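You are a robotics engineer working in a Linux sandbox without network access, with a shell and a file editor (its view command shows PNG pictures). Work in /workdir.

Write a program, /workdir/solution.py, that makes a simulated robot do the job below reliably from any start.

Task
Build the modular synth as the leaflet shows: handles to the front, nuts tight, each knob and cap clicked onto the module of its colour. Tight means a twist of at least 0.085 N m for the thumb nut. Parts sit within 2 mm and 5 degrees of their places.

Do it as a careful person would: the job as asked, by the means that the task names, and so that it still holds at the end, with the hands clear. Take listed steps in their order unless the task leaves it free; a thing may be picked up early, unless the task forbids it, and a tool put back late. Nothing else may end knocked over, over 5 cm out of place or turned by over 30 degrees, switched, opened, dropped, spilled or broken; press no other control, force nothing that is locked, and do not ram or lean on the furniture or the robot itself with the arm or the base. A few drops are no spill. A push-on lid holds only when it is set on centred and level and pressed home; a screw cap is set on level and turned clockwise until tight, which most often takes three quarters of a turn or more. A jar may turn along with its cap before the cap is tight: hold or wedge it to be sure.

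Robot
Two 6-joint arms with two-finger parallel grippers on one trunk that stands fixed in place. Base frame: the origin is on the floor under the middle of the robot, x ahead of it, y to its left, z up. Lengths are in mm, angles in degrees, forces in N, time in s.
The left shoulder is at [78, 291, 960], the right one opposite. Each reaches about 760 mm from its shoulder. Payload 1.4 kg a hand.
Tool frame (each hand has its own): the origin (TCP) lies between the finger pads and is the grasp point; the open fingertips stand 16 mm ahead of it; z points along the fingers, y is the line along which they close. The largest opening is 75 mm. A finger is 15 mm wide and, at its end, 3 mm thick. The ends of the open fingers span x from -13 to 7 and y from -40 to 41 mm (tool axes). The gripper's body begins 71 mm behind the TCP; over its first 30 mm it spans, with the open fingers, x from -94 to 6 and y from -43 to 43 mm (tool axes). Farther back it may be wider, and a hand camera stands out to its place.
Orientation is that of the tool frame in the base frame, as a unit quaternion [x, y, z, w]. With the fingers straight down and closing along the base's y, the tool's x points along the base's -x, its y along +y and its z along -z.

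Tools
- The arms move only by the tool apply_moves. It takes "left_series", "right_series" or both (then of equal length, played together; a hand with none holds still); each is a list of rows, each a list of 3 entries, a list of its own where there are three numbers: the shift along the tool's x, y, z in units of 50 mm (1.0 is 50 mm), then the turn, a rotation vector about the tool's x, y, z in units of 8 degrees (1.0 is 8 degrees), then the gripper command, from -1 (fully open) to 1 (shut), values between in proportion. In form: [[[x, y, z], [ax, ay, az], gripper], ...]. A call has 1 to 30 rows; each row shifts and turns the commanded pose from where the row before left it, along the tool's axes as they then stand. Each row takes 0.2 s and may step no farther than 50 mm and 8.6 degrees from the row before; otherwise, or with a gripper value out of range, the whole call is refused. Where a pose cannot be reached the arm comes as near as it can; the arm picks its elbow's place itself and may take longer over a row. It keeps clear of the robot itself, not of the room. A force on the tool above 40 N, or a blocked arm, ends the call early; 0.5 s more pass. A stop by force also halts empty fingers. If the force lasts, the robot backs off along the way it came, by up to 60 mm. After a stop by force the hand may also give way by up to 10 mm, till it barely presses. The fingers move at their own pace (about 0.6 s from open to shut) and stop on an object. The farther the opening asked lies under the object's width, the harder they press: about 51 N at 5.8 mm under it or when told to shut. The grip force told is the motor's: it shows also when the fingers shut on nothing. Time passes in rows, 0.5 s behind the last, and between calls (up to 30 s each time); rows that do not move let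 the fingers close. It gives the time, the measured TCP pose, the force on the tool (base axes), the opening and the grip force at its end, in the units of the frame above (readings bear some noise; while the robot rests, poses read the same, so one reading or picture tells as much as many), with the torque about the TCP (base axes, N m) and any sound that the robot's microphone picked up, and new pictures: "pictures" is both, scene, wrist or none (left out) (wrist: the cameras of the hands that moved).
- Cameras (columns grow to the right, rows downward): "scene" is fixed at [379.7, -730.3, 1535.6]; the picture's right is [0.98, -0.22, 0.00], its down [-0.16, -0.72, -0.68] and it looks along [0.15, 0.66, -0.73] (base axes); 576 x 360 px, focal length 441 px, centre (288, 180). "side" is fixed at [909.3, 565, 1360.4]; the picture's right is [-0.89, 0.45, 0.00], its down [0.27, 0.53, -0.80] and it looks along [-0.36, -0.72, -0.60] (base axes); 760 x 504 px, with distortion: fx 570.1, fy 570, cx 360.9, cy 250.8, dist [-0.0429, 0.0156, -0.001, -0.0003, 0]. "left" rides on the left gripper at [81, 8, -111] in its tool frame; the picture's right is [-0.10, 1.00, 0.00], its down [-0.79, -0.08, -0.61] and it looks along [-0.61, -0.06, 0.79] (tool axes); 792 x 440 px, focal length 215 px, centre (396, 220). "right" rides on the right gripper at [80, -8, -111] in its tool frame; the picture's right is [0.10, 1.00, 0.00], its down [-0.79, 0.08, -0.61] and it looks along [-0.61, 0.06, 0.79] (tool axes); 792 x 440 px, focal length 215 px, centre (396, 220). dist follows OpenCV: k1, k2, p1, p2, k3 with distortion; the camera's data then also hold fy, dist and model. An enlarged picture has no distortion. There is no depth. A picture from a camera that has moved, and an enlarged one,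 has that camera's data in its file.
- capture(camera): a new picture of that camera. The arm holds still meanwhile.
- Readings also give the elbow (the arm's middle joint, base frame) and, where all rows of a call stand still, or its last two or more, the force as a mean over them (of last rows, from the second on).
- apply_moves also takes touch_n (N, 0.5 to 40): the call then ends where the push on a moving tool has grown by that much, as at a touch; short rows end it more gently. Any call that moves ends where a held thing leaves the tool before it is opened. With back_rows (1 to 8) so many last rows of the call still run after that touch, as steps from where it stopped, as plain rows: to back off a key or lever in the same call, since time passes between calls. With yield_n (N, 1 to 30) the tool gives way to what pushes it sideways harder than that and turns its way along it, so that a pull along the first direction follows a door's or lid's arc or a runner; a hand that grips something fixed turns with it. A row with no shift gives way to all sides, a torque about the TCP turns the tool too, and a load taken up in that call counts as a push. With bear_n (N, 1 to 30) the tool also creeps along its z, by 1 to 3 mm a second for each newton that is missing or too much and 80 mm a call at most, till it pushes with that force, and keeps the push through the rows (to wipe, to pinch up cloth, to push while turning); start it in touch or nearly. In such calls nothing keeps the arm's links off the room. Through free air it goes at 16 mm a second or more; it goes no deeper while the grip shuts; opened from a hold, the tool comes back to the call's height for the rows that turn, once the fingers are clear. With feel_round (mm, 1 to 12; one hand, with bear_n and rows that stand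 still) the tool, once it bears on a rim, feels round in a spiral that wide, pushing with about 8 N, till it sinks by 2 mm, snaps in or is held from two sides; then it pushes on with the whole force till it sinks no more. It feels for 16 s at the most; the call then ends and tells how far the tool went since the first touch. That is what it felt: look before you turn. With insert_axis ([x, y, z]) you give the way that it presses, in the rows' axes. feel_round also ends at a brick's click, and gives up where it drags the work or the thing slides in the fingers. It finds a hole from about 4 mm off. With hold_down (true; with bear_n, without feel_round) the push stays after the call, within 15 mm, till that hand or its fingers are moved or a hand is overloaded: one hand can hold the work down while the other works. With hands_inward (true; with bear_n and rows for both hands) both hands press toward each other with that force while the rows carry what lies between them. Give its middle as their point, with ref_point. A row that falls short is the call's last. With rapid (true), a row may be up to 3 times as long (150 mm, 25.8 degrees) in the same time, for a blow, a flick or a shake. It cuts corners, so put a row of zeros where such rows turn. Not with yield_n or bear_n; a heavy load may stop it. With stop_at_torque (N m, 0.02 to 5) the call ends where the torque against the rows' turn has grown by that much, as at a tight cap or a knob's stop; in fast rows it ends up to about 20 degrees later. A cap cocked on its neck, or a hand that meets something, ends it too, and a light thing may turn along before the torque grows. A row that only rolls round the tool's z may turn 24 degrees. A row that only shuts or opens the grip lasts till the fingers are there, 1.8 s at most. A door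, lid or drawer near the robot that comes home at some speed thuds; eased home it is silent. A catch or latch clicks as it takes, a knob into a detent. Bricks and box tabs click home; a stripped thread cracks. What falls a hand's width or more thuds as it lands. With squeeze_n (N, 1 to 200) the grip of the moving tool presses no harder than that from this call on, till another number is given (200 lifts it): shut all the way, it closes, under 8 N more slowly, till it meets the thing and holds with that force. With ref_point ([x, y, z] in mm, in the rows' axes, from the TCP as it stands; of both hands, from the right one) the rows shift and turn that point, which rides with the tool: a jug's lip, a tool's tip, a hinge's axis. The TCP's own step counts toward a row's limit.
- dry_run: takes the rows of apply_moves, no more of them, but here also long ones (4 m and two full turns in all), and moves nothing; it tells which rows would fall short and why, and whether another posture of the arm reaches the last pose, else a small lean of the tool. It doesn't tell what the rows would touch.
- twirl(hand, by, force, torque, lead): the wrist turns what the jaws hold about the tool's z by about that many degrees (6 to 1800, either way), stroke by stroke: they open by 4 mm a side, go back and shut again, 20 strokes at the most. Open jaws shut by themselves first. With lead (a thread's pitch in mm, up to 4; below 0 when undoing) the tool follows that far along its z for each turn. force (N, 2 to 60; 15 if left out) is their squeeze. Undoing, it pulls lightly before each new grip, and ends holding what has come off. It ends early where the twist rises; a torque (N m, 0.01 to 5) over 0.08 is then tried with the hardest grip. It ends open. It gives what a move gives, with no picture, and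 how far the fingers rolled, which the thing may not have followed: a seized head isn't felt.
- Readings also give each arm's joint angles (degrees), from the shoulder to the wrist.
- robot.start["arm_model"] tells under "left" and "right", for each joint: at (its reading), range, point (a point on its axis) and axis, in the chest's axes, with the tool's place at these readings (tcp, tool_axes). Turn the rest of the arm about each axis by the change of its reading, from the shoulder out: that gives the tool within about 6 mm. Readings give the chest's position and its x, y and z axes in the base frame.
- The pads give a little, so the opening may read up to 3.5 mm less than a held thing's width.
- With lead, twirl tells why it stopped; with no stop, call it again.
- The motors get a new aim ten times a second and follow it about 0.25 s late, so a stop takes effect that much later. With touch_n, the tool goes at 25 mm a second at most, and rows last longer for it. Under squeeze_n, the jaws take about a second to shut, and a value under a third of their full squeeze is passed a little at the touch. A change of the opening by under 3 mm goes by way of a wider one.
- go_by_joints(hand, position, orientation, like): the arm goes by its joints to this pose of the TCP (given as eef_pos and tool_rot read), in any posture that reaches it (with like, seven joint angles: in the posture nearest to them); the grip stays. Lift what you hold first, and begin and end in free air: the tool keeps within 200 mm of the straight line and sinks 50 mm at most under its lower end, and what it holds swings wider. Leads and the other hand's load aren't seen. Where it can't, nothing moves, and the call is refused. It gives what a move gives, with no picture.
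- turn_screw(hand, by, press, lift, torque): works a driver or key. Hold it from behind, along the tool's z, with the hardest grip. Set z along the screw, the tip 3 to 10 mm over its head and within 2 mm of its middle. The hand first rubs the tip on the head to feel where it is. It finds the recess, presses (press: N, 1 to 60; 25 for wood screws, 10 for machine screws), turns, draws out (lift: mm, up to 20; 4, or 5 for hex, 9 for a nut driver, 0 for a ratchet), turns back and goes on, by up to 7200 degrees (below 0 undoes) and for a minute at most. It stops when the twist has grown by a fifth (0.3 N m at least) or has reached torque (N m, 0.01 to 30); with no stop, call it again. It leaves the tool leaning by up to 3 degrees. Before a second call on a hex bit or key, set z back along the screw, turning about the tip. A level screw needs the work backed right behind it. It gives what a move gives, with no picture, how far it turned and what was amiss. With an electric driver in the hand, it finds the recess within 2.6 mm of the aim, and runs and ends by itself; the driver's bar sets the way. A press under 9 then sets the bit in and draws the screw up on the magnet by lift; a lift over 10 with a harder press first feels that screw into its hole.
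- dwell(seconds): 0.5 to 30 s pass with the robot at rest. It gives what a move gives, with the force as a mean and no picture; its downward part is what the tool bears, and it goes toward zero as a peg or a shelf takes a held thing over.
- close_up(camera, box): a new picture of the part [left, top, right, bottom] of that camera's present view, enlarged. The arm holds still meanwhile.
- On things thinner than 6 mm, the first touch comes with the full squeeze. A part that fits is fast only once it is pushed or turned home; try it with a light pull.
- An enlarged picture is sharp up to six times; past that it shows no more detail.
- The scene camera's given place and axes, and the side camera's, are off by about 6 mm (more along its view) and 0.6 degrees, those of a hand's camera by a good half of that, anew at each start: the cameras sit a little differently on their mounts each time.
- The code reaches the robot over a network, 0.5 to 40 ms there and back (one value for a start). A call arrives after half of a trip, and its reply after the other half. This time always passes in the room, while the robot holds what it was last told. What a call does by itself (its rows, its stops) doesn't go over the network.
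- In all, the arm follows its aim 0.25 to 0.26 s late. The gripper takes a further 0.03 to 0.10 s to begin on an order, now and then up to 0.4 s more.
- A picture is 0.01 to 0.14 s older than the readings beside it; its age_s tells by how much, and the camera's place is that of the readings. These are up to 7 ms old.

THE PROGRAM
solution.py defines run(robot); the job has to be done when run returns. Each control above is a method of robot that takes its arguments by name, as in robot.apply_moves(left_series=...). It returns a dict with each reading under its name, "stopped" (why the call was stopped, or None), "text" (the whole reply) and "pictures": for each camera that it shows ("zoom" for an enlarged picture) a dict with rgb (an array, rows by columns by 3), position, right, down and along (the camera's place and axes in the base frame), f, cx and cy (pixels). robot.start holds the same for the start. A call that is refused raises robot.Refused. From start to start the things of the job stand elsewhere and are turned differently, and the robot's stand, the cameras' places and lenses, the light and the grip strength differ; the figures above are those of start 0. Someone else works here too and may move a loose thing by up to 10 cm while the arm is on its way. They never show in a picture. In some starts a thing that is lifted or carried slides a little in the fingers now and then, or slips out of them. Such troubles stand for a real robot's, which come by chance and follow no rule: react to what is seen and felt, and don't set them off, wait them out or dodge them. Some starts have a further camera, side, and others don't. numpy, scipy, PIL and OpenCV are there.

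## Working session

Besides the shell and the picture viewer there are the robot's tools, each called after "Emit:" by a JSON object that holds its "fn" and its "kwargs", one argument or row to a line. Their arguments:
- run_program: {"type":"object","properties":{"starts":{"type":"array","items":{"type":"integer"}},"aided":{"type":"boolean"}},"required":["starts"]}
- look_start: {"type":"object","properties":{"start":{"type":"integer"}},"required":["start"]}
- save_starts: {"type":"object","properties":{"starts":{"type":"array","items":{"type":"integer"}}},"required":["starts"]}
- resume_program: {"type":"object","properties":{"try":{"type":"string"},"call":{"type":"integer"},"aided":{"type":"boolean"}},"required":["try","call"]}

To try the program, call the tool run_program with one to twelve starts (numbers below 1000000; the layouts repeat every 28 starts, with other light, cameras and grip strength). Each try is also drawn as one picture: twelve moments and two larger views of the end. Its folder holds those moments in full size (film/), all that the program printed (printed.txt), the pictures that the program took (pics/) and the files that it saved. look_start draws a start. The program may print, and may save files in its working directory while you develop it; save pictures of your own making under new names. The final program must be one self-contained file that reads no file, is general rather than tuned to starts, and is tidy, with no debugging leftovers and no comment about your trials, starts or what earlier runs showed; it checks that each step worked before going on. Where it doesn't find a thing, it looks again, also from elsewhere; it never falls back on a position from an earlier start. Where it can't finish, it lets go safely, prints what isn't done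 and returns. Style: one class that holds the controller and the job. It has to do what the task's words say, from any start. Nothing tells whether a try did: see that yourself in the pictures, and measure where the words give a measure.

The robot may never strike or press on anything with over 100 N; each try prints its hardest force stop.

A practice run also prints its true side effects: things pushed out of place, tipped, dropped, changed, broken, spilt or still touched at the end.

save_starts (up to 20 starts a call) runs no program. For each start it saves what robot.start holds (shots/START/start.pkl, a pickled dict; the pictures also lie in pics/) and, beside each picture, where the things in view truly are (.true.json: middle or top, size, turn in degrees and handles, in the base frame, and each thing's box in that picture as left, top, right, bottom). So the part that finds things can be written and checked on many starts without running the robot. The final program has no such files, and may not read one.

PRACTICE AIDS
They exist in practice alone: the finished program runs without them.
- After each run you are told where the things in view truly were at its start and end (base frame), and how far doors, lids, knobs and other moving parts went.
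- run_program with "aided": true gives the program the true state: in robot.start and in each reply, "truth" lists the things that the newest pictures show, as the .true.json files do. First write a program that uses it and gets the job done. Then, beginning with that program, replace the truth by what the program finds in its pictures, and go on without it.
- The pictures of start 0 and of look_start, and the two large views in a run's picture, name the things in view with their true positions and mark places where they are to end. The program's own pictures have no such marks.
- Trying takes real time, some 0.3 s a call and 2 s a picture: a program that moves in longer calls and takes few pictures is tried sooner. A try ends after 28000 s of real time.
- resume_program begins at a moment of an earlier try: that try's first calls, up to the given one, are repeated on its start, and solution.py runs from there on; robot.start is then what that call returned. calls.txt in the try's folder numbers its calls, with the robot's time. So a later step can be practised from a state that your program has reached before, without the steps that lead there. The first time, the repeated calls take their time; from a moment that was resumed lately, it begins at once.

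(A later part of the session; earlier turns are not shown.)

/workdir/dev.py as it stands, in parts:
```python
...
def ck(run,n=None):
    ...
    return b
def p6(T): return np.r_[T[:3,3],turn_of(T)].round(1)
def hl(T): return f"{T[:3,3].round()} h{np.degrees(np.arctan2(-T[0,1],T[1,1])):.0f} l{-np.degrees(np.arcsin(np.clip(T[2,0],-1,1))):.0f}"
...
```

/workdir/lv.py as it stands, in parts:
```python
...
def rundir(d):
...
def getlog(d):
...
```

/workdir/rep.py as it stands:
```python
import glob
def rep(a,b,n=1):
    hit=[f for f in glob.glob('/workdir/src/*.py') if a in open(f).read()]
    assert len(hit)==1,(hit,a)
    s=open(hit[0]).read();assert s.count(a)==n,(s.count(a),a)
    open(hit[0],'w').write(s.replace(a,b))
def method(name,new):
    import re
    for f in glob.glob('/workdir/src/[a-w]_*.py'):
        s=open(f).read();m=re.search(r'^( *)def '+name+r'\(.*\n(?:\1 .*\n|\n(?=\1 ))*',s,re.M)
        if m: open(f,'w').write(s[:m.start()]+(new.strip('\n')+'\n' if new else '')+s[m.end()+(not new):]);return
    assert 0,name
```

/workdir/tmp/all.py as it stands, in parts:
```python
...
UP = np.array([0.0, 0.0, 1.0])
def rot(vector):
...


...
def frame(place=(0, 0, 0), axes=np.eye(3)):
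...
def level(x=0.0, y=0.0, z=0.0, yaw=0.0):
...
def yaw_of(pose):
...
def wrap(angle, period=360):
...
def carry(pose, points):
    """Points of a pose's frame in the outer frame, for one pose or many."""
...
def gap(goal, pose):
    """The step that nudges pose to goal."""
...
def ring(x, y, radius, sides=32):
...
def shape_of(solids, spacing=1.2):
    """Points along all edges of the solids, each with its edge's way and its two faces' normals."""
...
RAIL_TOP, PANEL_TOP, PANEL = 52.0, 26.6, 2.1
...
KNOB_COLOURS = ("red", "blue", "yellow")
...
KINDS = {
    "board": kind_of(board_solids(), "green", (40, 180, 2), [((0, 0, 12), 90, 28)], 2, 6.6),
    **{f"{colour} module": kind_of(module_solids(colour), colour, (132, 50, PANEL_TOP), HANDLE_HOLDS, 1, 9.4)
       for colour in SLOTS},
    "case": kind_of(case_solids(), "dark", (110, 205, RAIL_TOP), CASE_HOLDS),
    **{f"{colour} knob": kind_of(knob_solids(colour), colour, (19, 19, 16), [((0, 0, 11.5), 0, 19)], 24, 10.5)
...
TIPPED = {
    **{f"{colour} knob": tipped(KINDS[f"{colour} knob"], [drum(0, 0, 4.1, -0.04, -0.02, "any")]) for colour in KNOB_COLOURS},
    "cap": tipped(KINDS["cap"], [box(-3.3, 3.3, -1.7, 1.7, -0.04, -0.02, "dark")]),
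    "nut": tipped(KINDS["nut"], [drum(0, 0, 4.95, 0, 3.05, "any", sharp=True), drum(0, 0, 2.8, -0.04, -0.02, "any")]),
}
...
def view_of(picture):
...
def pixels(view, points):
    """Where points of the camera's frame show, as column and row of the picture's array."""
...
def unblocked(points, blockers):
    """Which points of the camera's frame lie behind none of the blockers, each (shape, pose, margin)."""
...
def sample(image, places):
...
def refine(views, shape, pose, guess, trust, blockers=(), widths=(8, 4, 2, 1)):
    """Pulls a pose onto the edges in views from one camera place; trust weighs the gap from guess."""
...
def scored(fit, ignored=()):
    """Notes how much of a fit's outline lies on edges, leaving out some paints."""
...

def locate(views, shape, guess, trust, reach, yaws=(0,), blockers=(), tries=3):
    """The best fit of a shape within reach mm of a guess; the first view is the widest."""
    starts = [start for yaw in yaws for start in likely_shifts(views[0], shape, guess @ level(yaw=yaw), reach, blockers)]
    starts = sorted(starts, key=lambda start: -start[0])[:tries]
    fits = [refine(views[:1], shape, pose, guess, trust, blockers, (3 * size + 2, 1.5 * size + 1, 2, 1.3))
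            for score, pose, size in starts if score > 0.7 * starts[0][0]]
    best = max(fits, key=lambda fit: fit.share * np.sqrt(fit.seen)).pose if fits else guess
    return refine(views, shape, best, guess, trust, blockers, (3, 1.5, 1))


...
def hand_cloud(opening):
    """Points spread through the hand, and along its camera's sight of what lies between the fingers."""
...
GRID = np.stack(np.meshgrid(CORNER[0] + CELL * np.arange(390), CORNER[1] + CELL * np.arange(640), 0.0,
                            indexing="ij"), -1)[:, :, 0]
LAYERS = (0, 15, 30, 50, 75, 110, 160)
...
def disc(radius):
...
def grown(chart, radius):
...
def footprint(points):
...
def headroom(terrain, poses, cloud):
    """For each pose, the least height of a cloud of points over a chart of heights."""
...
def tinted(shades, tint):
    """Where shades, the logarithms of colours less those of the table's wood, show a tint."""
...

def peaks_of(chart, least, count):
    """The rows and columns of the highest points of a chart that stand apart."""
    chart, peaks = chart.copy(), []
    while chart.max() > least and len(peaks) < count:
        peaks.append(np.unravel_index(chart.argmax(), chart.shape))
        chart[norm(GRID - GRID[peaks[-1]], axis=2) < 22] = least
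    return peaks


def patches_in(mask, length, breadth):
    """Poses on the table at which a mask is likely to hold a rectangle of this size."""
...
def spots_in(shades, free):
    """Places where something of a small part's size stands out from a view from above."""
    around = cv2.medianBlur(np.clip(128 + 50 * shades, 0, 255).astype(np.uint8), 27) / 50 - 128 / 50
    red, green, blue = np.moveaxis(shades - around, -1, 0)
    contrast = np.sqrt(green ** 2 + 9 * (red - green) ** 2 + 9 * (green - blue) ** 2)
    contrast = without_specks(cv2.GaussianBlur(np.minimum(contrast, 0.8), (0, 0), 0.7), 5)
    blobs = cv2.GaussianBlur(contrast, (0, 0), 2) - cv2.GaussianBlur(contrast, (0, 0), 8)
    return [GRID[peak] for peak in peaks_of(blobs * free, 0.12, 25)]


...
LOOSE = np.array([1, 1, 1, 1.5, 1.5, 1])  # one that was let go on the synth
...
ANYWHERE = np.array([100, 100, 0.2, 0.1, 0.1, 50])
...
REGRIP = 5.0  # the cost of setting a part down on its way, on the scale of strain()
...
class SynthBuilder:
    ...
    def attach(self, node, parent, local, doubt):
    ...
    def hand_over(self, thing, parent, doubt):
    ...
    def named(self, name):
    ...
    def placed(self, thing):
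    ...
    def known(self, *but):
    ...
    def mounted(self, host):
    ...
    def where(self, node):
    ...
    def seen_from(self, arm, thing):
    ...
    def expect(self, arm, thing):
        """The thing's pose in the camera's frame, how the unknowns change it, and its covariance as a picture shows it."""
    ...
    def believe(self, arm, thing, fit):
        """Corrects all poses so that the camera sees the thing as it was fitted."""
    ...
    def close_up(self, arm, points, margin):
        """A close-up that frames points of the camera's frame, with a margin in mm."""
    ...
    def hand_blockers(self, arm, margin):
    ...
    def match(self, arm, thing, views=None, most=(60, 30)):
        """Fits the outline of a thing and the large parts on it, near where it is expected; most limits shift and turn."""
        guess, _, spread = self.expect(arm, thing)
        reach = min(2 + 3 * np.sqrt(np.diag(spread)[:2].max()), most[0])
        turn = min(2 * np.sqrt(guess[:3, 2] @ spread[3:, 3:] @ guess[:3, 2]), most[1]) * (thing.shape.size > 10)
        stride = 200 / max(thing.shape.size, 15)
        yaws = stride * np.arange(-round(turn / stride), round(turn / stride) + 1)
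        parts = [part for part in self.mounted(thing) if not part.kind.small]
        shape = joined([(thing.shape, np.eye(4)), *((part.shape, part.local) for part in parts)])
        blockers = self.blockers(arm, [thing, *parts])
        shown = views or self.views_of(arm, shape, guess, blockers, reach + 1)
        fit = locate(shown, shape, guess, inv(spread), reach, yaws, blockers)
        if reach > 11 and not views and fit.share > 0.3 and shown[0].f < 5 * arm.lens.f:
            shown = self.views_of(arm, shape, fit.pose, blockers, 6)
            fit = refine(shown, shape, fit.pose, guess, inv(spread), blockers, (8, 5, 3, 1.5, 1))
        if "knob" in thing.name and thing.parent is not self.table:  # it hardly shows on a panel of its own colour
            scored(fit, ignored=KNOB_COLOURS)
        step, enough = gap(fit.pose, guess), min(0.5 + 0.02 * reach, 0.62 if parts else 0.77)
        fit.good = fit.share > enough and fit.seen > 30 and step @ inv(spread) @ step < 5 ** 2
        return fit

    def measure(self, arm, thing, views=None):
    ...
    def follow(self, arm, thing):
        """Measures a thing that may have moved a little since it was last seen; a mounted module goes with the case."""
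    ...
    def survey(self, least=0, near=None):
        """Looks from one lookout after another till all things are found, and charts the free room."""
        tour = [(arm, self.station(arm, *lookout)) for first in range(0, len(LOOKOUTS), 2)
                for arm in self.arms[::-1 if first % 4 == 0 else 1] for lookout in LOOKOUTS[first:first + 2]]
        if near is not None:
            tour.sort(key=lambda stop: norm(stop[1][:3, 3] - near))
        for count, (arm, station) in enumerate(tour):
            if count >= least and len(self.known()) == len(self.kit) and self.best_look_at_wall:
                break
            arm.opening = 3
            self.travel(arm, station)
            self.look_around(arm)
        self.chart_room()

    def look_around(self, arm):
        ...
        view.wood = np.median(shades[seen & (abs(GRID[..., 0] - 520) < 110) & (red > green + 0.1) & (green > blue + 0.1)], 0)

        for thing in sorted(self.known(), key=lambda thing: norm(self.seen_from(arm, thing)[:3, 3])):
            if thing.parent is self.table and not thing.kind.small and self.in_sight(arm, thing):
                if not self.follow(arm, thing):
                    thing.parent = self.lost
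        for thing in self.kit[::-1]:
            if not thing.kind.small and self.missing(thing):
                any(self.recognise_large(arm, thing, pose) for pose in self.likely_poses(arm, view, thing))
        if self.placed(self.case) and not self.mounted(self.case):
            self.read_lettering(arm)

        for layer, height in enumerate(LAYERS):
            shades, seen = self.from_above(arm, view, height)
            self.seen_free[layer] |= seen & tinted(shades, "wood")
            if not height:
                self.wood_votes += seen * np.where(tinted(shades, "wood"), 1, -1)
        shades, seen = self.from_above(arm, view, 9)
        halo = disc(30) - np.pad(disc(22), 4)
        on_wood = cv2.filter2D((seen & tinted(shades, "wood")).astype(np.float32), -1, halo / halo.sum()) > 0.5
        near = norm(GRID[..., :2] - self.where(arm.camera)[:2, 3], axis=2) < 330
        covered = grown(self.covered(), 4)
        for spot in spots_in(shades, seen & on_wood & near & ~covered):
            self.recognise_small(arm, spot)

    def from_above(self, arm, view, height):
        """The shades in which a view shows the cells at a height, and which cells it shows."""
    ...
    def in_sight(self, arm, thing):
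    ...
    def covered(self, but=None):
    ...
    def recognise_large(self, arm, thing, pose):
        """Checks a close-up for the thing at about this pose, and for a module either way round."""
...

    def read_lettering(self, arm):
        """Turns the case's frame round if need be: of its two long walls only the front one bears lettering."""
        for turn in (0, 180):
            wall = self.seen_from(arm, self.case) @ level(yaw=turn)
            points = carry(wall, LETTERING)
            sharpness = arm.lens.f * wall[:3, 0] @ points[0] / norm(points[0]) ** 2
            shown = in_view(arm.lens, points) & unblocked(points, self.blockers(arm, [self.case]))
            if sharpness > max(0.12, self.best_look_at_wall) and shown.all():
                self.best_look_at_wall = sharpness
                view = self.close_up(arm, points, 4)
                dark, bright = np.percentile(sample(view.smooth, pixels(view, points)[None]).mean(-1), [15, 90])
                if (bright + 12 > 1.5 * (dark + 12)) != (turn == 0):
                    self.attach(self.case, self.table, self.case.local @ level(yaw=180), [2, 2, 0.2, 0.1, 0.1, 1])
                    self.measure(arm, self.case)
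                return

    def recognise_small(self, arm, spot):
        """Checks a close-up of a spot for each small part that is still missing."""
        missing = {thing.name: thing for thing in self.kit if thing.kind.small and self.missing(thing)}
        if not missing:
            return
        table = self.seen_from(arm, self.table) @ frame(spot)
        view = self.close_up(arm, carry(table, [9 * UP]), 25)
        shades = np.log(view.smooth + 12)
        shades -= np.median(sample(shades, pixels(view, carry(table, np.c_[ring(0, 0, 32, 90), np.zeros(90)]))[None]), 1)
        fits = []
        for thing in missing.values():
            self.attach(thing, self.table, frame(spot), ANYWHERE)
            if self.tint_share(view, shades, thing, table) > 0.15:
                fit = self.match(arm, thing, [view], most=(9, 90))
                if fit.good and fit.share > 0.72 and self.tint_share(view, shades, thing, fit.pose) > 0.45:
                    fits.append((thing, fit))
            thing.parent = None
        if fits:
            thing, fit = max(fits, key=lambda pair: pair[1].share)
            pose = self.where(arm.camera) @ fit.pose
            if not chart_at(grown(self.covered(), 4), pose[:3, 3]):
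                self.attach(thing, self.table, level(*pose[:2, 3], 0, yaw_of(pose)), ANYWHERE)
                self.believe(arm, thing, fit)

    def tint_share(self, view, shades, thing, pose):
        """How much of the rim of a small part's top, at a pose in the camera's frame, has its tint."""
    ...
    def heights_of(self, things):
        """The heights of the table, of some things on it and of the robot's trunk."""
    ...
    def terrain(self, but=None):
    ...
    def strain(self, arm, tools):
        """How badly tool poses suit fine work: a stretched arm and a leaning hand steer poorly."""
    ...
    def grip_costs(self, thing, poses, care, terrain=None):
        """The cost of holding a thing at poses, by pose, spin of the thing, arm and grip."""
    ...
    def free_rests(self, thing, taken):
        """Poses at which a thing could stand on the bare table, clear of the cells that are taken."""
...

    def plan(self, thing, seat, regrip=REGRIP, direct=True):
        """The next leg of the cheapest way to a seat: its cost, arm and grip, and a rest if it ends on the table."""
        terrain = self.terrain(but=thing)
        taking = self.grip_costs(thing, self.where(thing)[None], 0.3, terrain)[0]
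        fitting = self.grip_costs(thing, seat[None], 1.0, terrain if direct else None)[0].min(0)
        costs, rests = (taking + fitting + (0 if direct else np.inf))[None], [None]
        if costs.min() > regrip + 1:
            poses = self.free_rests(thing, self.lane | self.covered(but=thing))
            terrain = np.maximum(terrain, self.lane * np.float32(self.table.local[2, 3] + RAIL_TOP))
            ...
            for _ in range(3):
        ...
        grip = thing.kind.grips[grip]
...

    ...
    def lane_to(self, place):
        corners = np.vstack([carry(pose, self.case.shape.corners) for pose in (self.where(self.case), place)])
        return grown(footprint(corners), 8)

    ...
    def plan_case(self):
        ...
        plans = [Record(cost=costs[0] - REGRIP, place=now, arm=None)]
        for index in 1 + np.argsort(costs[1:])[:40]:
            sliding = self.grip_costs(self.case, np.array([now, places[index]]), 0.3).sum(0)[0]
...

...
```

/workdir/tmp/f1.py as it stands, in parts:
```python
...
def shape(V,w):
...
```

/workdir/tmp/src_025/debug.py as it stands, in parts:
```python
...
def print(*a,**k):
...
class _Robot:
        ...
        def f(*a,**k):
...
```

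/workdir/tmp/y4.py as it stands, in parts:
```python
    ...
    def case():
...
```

```bash
cd /workdir && python - <<'E'
from rep import *
rep("""def locate(views, shape, guess, trust, reach, yaws=(0,), blockers=(), tries=3):""","""def locate(views, shape, guess, trust, reach, yaws, blockers):""")
rep("""key=lambda start: -start[0])[:tries]""","""key=lambda start: -start[0])[:3 + len(yaws) // 8]""")
rep("""    best = max(fits, key=lambda fit: fit.share * np.sqrt(fit.seen)).pose if fits else guess
    return refine(views, shape, best, guess, trust, blockers, (3, 1.5, 1))
""","""    return refine(views, shape, best_pose(fits) if fits else guess, guess, trust, blockers, (3, 1.5, 1))


def best_pose(fits):
    return max(fits, key=lambda fit: fit.share * np.sqrt(fit.seen)).pose
""")
rep("""            self.look_around(arm)
""","""            self.look_around(arm, thorough=near is not None or count >= 6)
""")
method('look_around','''
    def look_around(self, arm, thorough):
        """Checks the things in view and seeks the missing ones; if thorough, also as they may lie after a fall."""
        view = self.wide_view(arm)
        for thing in sorted(self.known(), key=lambda thing: norm(self.seen_from(arm, thing)[:3, 3])):
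            if thing.parent is self.table and not thing.kind.small and self.in_sight(arm, thing):
                if not self.follow(arm, thing):
                    thing.parent = self.lost
        for thing in self.kit[::-1]:
            if not thing.kind.small and self.missing(thing):
                found = any(self.recognise_large(arm, thing, pose) for pose in self.likely_poses(arm, view, thing, 0))
                if thorough and not found and thing is not self.case:
                    any(self.recognise_askew(arm, thing, pose)
                        for height in (15, 45) for pose in self.likely_poses(arm, view, thing, height))
        if self.placed(self.case) and not self.mounted(self.case):
            self.read_lettering(arm)

        for layer, height in enumerate(LAYERS):
            shades, seen = self.from_above(arm, view, height)
            self.seen_free[layer] |= seen & tinted(shades, "wood")
            if not height:
                self.wood_votes += seen * np.where(tinted(shades, "wood"), 1, -1)
        for spot in self.spots_on_table(arm, view) + (self.spots_on_synth(arm, view) if thorough else []):
            self.recognise_small(arm, spot, thorough)

    def wide_view(self, arm):
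        """A whole picture, with the part that the hand leaves open and the colour of the table's wood."""
        view = view_of(self.robot.capture(camera=arm.hand)["pictures"][arm.hand])
        rays = np.dstack([(np.dstack(np.meshgrid(*map(np.arange, view.size))) - view.centre) / view.f,
                          np.ones(view.size[::-1])])
        view.open = unblocked(400 * rays.reshape(-1, 3), self.hand_blockers(arm, 2)).reshape(rays.shape[:2])
        view.wood = 0.0
        shades, seen = self.from_above(arm, view, 0)
        red, green, blue = np.moveaxis(shades, -1, 0)
        view.wood = np.median(shades[seen & (abs(GRID[..., 0] - 520) < 110) & (red > green + 0.1) & (green > blue + 0.1)], 0)
        return view

    def spots_on_table(self, arm, view):
        shades, seen = self.from_above(arm, view, 9)
        halo = disc(30) - np.pad(disc(22), 4)
        on_wood = cv2.filter2D((seen & tinted(shades, "wood")).astype(np.float32), -1, halo / halo.sum()) > 0.45
        near = norm(GRID[..., :2] - self.where(arm.camera)[:2, 3], axis=2) < 330
        return spots_in(shades, seen & on_wood & near & ~grown(self.covered(), 4))

    def spots_on_synth(self, arm, view):
        shades, seen = self.from_above(arm, view, RAIL_TOP + PANEL + 9)
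        panels = self.heights_of(self.known()) > self.table.local[2, 3] + RAIL_TOP
        return [spot + (RAIL_TOP + PANEL) * UP for spot in spots_in(shades, seen & panels)]
''')
method('likely_poses','''
    def likely_poses(self, arm, view, thing, height):
        """Where patches of colour suggest that a thing stands, by its own face or those of the large parts on it."""
        for marker, local in [(part, part.local) for part in self.mounted(thing)[:3][::-1]] + [(thing, np.eye(4))]:
            shades, seen = self.from_above(arm, view, height + local[2, 3] + marker.kind.face[2])
            for pose in patches_in(np.where(seen, tinted(shades, marker.kind.tint), 0.4), *marker.kind.face[:2]):
                turn = 180 * (abs(wrap(yaw_of(pose) - yaw_of(thing.local @ local))) > 90)
                yield pose @ level(z=height, yaw=turn) @ inv(level(*local[:2, 3], 0, yaw_of(local)))
''')
rep('''    def read_lettering(self, arm):''','''    def recognise_askew(self, arm, thing, pose):
        """Checks a close-up for a large part that lies on other things, near a pose but at any tilt."""
        before = thing.parent, thing.local
        self.attach(thing, self.table, pose, np.full(6, 30))
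        if self.in_sight(arm, thing):
            guess, _, spread = self.expect(arm, thing)
            view, blockers = self.close_up(arm, carry(guess, thing.shape.corners), 35), self.blockers(arm, [thing])
            found = locate_askew(view, thing.shape, guess, inv(spread), blockers[:3], blockers)
            self.attach(thing, self.table, inv(self.seen_from(arm, self.table)) @ found, np.full(6, 2.5))
            fit = self.match(arm, thing)
            if fit.good and fit.share > 0.7 and fit.seen > 200:
                self.attach(thing, self.table, inv(self.seen_from(arm, self.table)) @ fit.pose, np.full(6, 8))
                self.believe(arm, thing, fit)
                return True
        self.attach(thing, *before, np.zeros(6))
        return False

    def read_lettering(self, arm):''')
rep('''def best_pose(fits):''','''def locate_askew(view, shape, guess, trust, hand, blockers):
    """The likeliest pose of a plate-like shape near a guess, at any tilt and either way round."""
    plate, fits = shape_of(shape.solids[:1], 2), []
    middle = frame(plate.corners.mean(0))
    for tilt in product((0, -30, 30), (0, -22, 22), (0,)):
        start = guess @ middle @ frame(axes=rot(tilt)) @ inv(middle)
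        rough = refine([view], plate, start, start, trust, hand, (24, 16, 10, 6, 3)).pose
        fits += [refine([view], shape, pose, pose, trust, blockers, (5, 2, 1)) for pose in (rough, rough @ level(yaw=180))]
    return best_pose(fits)


def best_pose(fits):''')
method('recognise_small','''
    def recognise_small(self, arm, spot, thorough):
        """Checks a close-up of a spot for each small part that is still missing; if thorough, in any posture."""
        missing = {thing.name: thing for thing in self.kit if thing.kind.small and self.missing(thing)}
        ground = self.seen_from(arm, self.table) @ frame(spot)
        others = [(thing.shape, self.seen_from(arm, thing), 0) for thing in self.known() if thing.kind.small or not spot[2]]
        if not missing or not unblocked(carry(ground, [9 * UP]), others).all():
            return
        view = self.close_up(arm, carry(ground, [9 * UP]), 25)
        shades = np.log(view.smooth + 12)
        shades -= np.median(sample(shades, pixels(view, carry(ground, np.c_[ring(0, 0, 32, 90), np.zeros(90)]))[None]), 1)
        fits = []
        for thing in missing.values():
            for kind in [KINDS[thing.name], *TIPPED[thing.name] * thorough]:
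                if spot[2] or tint_share(view, shades, kind, ground) > 0.15:
                    self.suppose(thing, kind, frame(spot))
                    fit = self.match(arm, thing, [view], most=(9, 180 / len(kind.spins)))
                    if fit.good and fit.share > 0.72 and (spot[2] or tint_share(view, shades, kind, fit.pose) > 0.45):
                        fits.append((fit, thing, kind))
            thing.parent = None
        fits.sort(key=lambda entry: -entry[0].share)
        if fits and all(other.share < fits[0][0].share - 0.03 for other, _, _ in fits[1:]):
            fit, thing, kind = fits[0]
            if unblocked(carry(fit.pose, [9 * UP]), others).all():
                pose = inv(self.seen_from(arm, self.table)) @ fit.pose
                self.suppose(thing, kind, level(*pose[:2, 3], spot[2], yaw_of(pose)))
                self.believe(arm, thing, fit)

    def suppose(self, thing, kind, pose):
        """Takes a small part to lie in a posture somewhere near a pose, on the table or higher up on the synth."""
        thing.kind, thing.shape = kind, kind.shape
        self.attach(thing, self.table, pose, ANYWHERE)
        if pose[2, 3]:
            self.hand_over(thing, self.case, ANYWHERE + 2 * LOOSE)
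''')
method('tint_share','')
rep('''def peaks_of(''','''def tint_share(view, shades, kind, pose):
    """How much of the rim of a small part's top, at a pose in the camera's frame, has its tint."""
    length, breadth, height = kind.face
    rim = np.c_[ring(0, 0, 0.42) * [length, breadth], np.full(32, height)]
    return tinted(sample(shades, pixels(view, carry(pose, rim))[None]), kind.tint).mean()


def peaks_of(''')
rep("peaks_of(blobs * free, 0.12, 25)","peaks_of(blobs * free, 0.12, 35)")
rep("most[1]) * (thing.shape.size > 10)","most[1])")
rep('''        if "knob" in thing.name and thing.parent is not self.table:  # it hardly shows on a panel of its own colour
            scored(fit, ignored=KNOB_COLOURS)
        step, enough = gap(fit.pose, guess), min(0.5 + 0.02 * reach, 0.62 if parts else 0.77)
''','''        step, enough = gap(fit.pose, guess), min(0.5 + 0.02 * reach, 0.62 if parts else 0.77)
        if "knob" in thing.name and thing.kind.round and thing.parent is not self.table:
            scored(fit, ignored=KNOB_COLOURS)  # its rim hardly shows on a panel of its own colour
''')
# planning with several goals
rep('''    def plan(self, thing, seat, regrip=REGRIP, direct=True):
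        """The next leg of the cheapest way to a seat: its cost, arm and grip, and a rest if it ends on the table."""''',
'''    def plan(self, thing, seat, regrip=REGRIP, direct=True):
        """The next leg of the cheapest way to a seat: its cost, arm and grip, and a rest if it ends on the table.

        For a part that has tipped over, the way ends where it is given a quarter turn towards upright.
        """''')
rep('''        fitting = self.grip_costs(thing, seat[None], 1.0, terrain if direct else None)[0].min(0)
''','''        goals = seat[None] if thing.kind.righting is None else self.righting_rests(thing)
        fitting = self.grip_costs(thing, goals, 1.0, terrain if direct else None).min((0, 1), initial=np.inf)
''')
rep('''    def plan(self, thing, seat,''','''    def righting_rests(self, thing):
        """Poses from which a tipped part, when let go, settles a quarter turn nearer to upright."""
        rests = (self.free_rests(thing, grown(self.covered(but=thing), 15))[:, None] @ thing.kind.spins).reshape(-1, 4, 4)
        return self.chance.permutation(rests)[:200] @ thing.kind.righting

    def plan(self, thing, seat,''')
rep("return grown(footprint(corners), 8)","return grown(footprint(corners), 8) | grown(footprint(carry(place, self.case.shape.corners)), 22)")
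rep('''        for index in 1 + np.argsort(costs[1:])[:40]:''','''        for index in 1 + np.argsort(costs[1:])[:0 if len(self.mounted(self.case)) > 1 else 40]:''')
E
grep -n "heights_of\|covered" src/*.py | head -20
```

```text
src/debug.py:53:    z=b.table.local[2,3];im=np.dstack([np.clip(b.clutter-z,0,100)*2+55*(b.clutter>z+1),b.bare*90+b.lane*50,np.clip(b.terrain()-z,0,70)*2+100*b.covered()]).astype(np.uint8)[::-1,::-1]
src/h_survey.py:58:        return spots_in(shades, seen & on_wood & near & ~grown(self.covered(), 4))
src/h_survey.py:62:        panels = self.heights_of(self.known()) > self.table.local[2, 3] + RAIL_TOP
src/h_survey.py:77:    def covered(self, but=None):
src/h_survey.py:78:        return self.heights_of(self.known(but)) > self.table.local[2, 3] + 1.2
src/h_survey.py:174:        self.seen_free[0] |= grown(self.covered(), 8)
src/i_plan.py:3:    def heights_of(self, things):
src/i_plan.py:12:        return self.heights_of(thing for thing in self.kit if thing.parent and thing is not but)
src/i_plan.py:55:        rests = (self.free_rests(thing, grown(self.covered(but=thing), 15))[:, None] @ thing.kind.spins).reshape(-1, 4, 4)
src/i_plan.py:69:            poses = self.free_rests(thing, self.lane | self.covered(but=thing))
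src/k_job.py:79:                self.set_down(arm, self.free_rests(arm.held, self.covered(but=arm.held)))
```

```bash
cd /workdir && python - <<'E'
from rep import *
rep('if "knob" in thing.name and thing.kind.round and thing.parent is not self.table:','if "knob" in thing.name and thing.kind.righting is None and thing.parent is not self.table:')
E
python - <<'E'
exec(open('/workdir/dev.py').read())
fs=sorted(int(f.split('ck')[-1][:-4]) for f in glob.glob(rundir('024_35')+'/ck*.pkl'))
b=ck('024_35',fs[-1]);st=next(s for s in b.steps if not s.done)
e=getlog('024_35')[628]
nut=[n for n in b.named('nut') if n.parent is b.table][0];arm=b.arms[0]
print(p6(b.where(nut)),p6(b.case.local))
nut.local=inv(e['tool'])@e['cam']@e['pose'];nut.parent=arm.tool;arm.held=nut
print(hl(inv(nut.local)),p6(e['cam']@e['pose']))
poses=(b.where(b.case)@st.seat)@nut.kind.spins;tools=poses@inv(nut.local)
print(b.strain(arm,tools).round(1));print(headroom(b.terrain(but=nut),tools,hand_cloud(24)).round(1))
print([p6(m.local) for m in b.mounted(b.case)])
E
```

```text
[ 412.1 -125.2  740.6   -0.     0.     0. ] [404.9  56.   -0.2   0.    0.1  -0.8]
[-2.  1. 16.] h-30 l20 [ 410.3 -125.8  752.2    0.7    0.5   -0. ]
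[0.6 0.6 0.6 0.7 0.8 1.  1.1 inf inf inf inf inf inf inf inf inf inf 1.2 1.  0.9 0.8 0.7 0.6 0.6]
[-2.3 -2.1 -2.1 -2.1 -2.1 -2.1 -2.1 -2.1 -2.1 -2.2 -2.3 -2.3 -2.3 -2.2 -2.2 -2.2 -2.2 -2.2 -2.2 -2.2 -2.2 -2.2 -2.3 -2.3]
[array([ 0. , -0.1, 11. , -0. ,  0. , -0.2]), array([-0.1, 76.1, 27.5, -0. , -0. , -0.2]), array([ 0.3, 26.6, 28.6,  2.1, -0.2, -0.1]), array([  0. , -25.7,  27.5,  -0. ,  -0. ,  -0.1]), array([  0. , -76.4,  27.5,  -0. ,  -0. ,  -0. ]), array([ 61.1,  76.2,  55.1,  -0.4,  -0.1, -14.7]), array([ 61.1, -76.3,  54.4,  -0.1,   0.5,   0. ])]
```

```bash
cd /workdir; wc -l src/*.py; cat mk.sh; cat rep.py
```

```text
   87 src/a_head.py
  113 src/b_shapes.py
  131 src/c_models.py
  187 src/d_vision.py
  106 src/debug.py
   79 src/e_arm.py
  109 src/f_maps.py
  365 src/g_core.py
  178 src/h_survey.py
  132 src/i_plan.py
  199 src/j_hands.py
  118 src/k_job.py
 1804 total
#!/bin/bash
# mk.sh [experiment files]: dev build
cd /workdir; cat src/[a-w]_*.py src/debug.py "$@" > solution.py; python -c "import ast;ast.parse(open('solution.py').read())"
import glob
def rep(a,b,n=1):
    hit=[f for f in glob.glob('/workdir/src/*.py') if a in open(f).read()]
    assert len(hit)==1,(hit,a)
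    s=open(hit[0]).read();assert s.count(a)==n,(s.count(a),a)
    open(hit[0],'w').write(s.replace(a,b))
def method(name,new):
    import re
    for f in glob.glob('/workdir/src/[a-w]_*.py'):
        s=open(f).read();m=re.search(r'^( *)def '+name+r'\(.*\n(?:\1 .*\n|\n(?=\1 ))*',s,re.M)
        if m: open(f,'w').write(s[:m.start()]+(new.strip('\n')+'\n' if new else '')+s[m.end()+(not new):]);return
    assert 0,name
```

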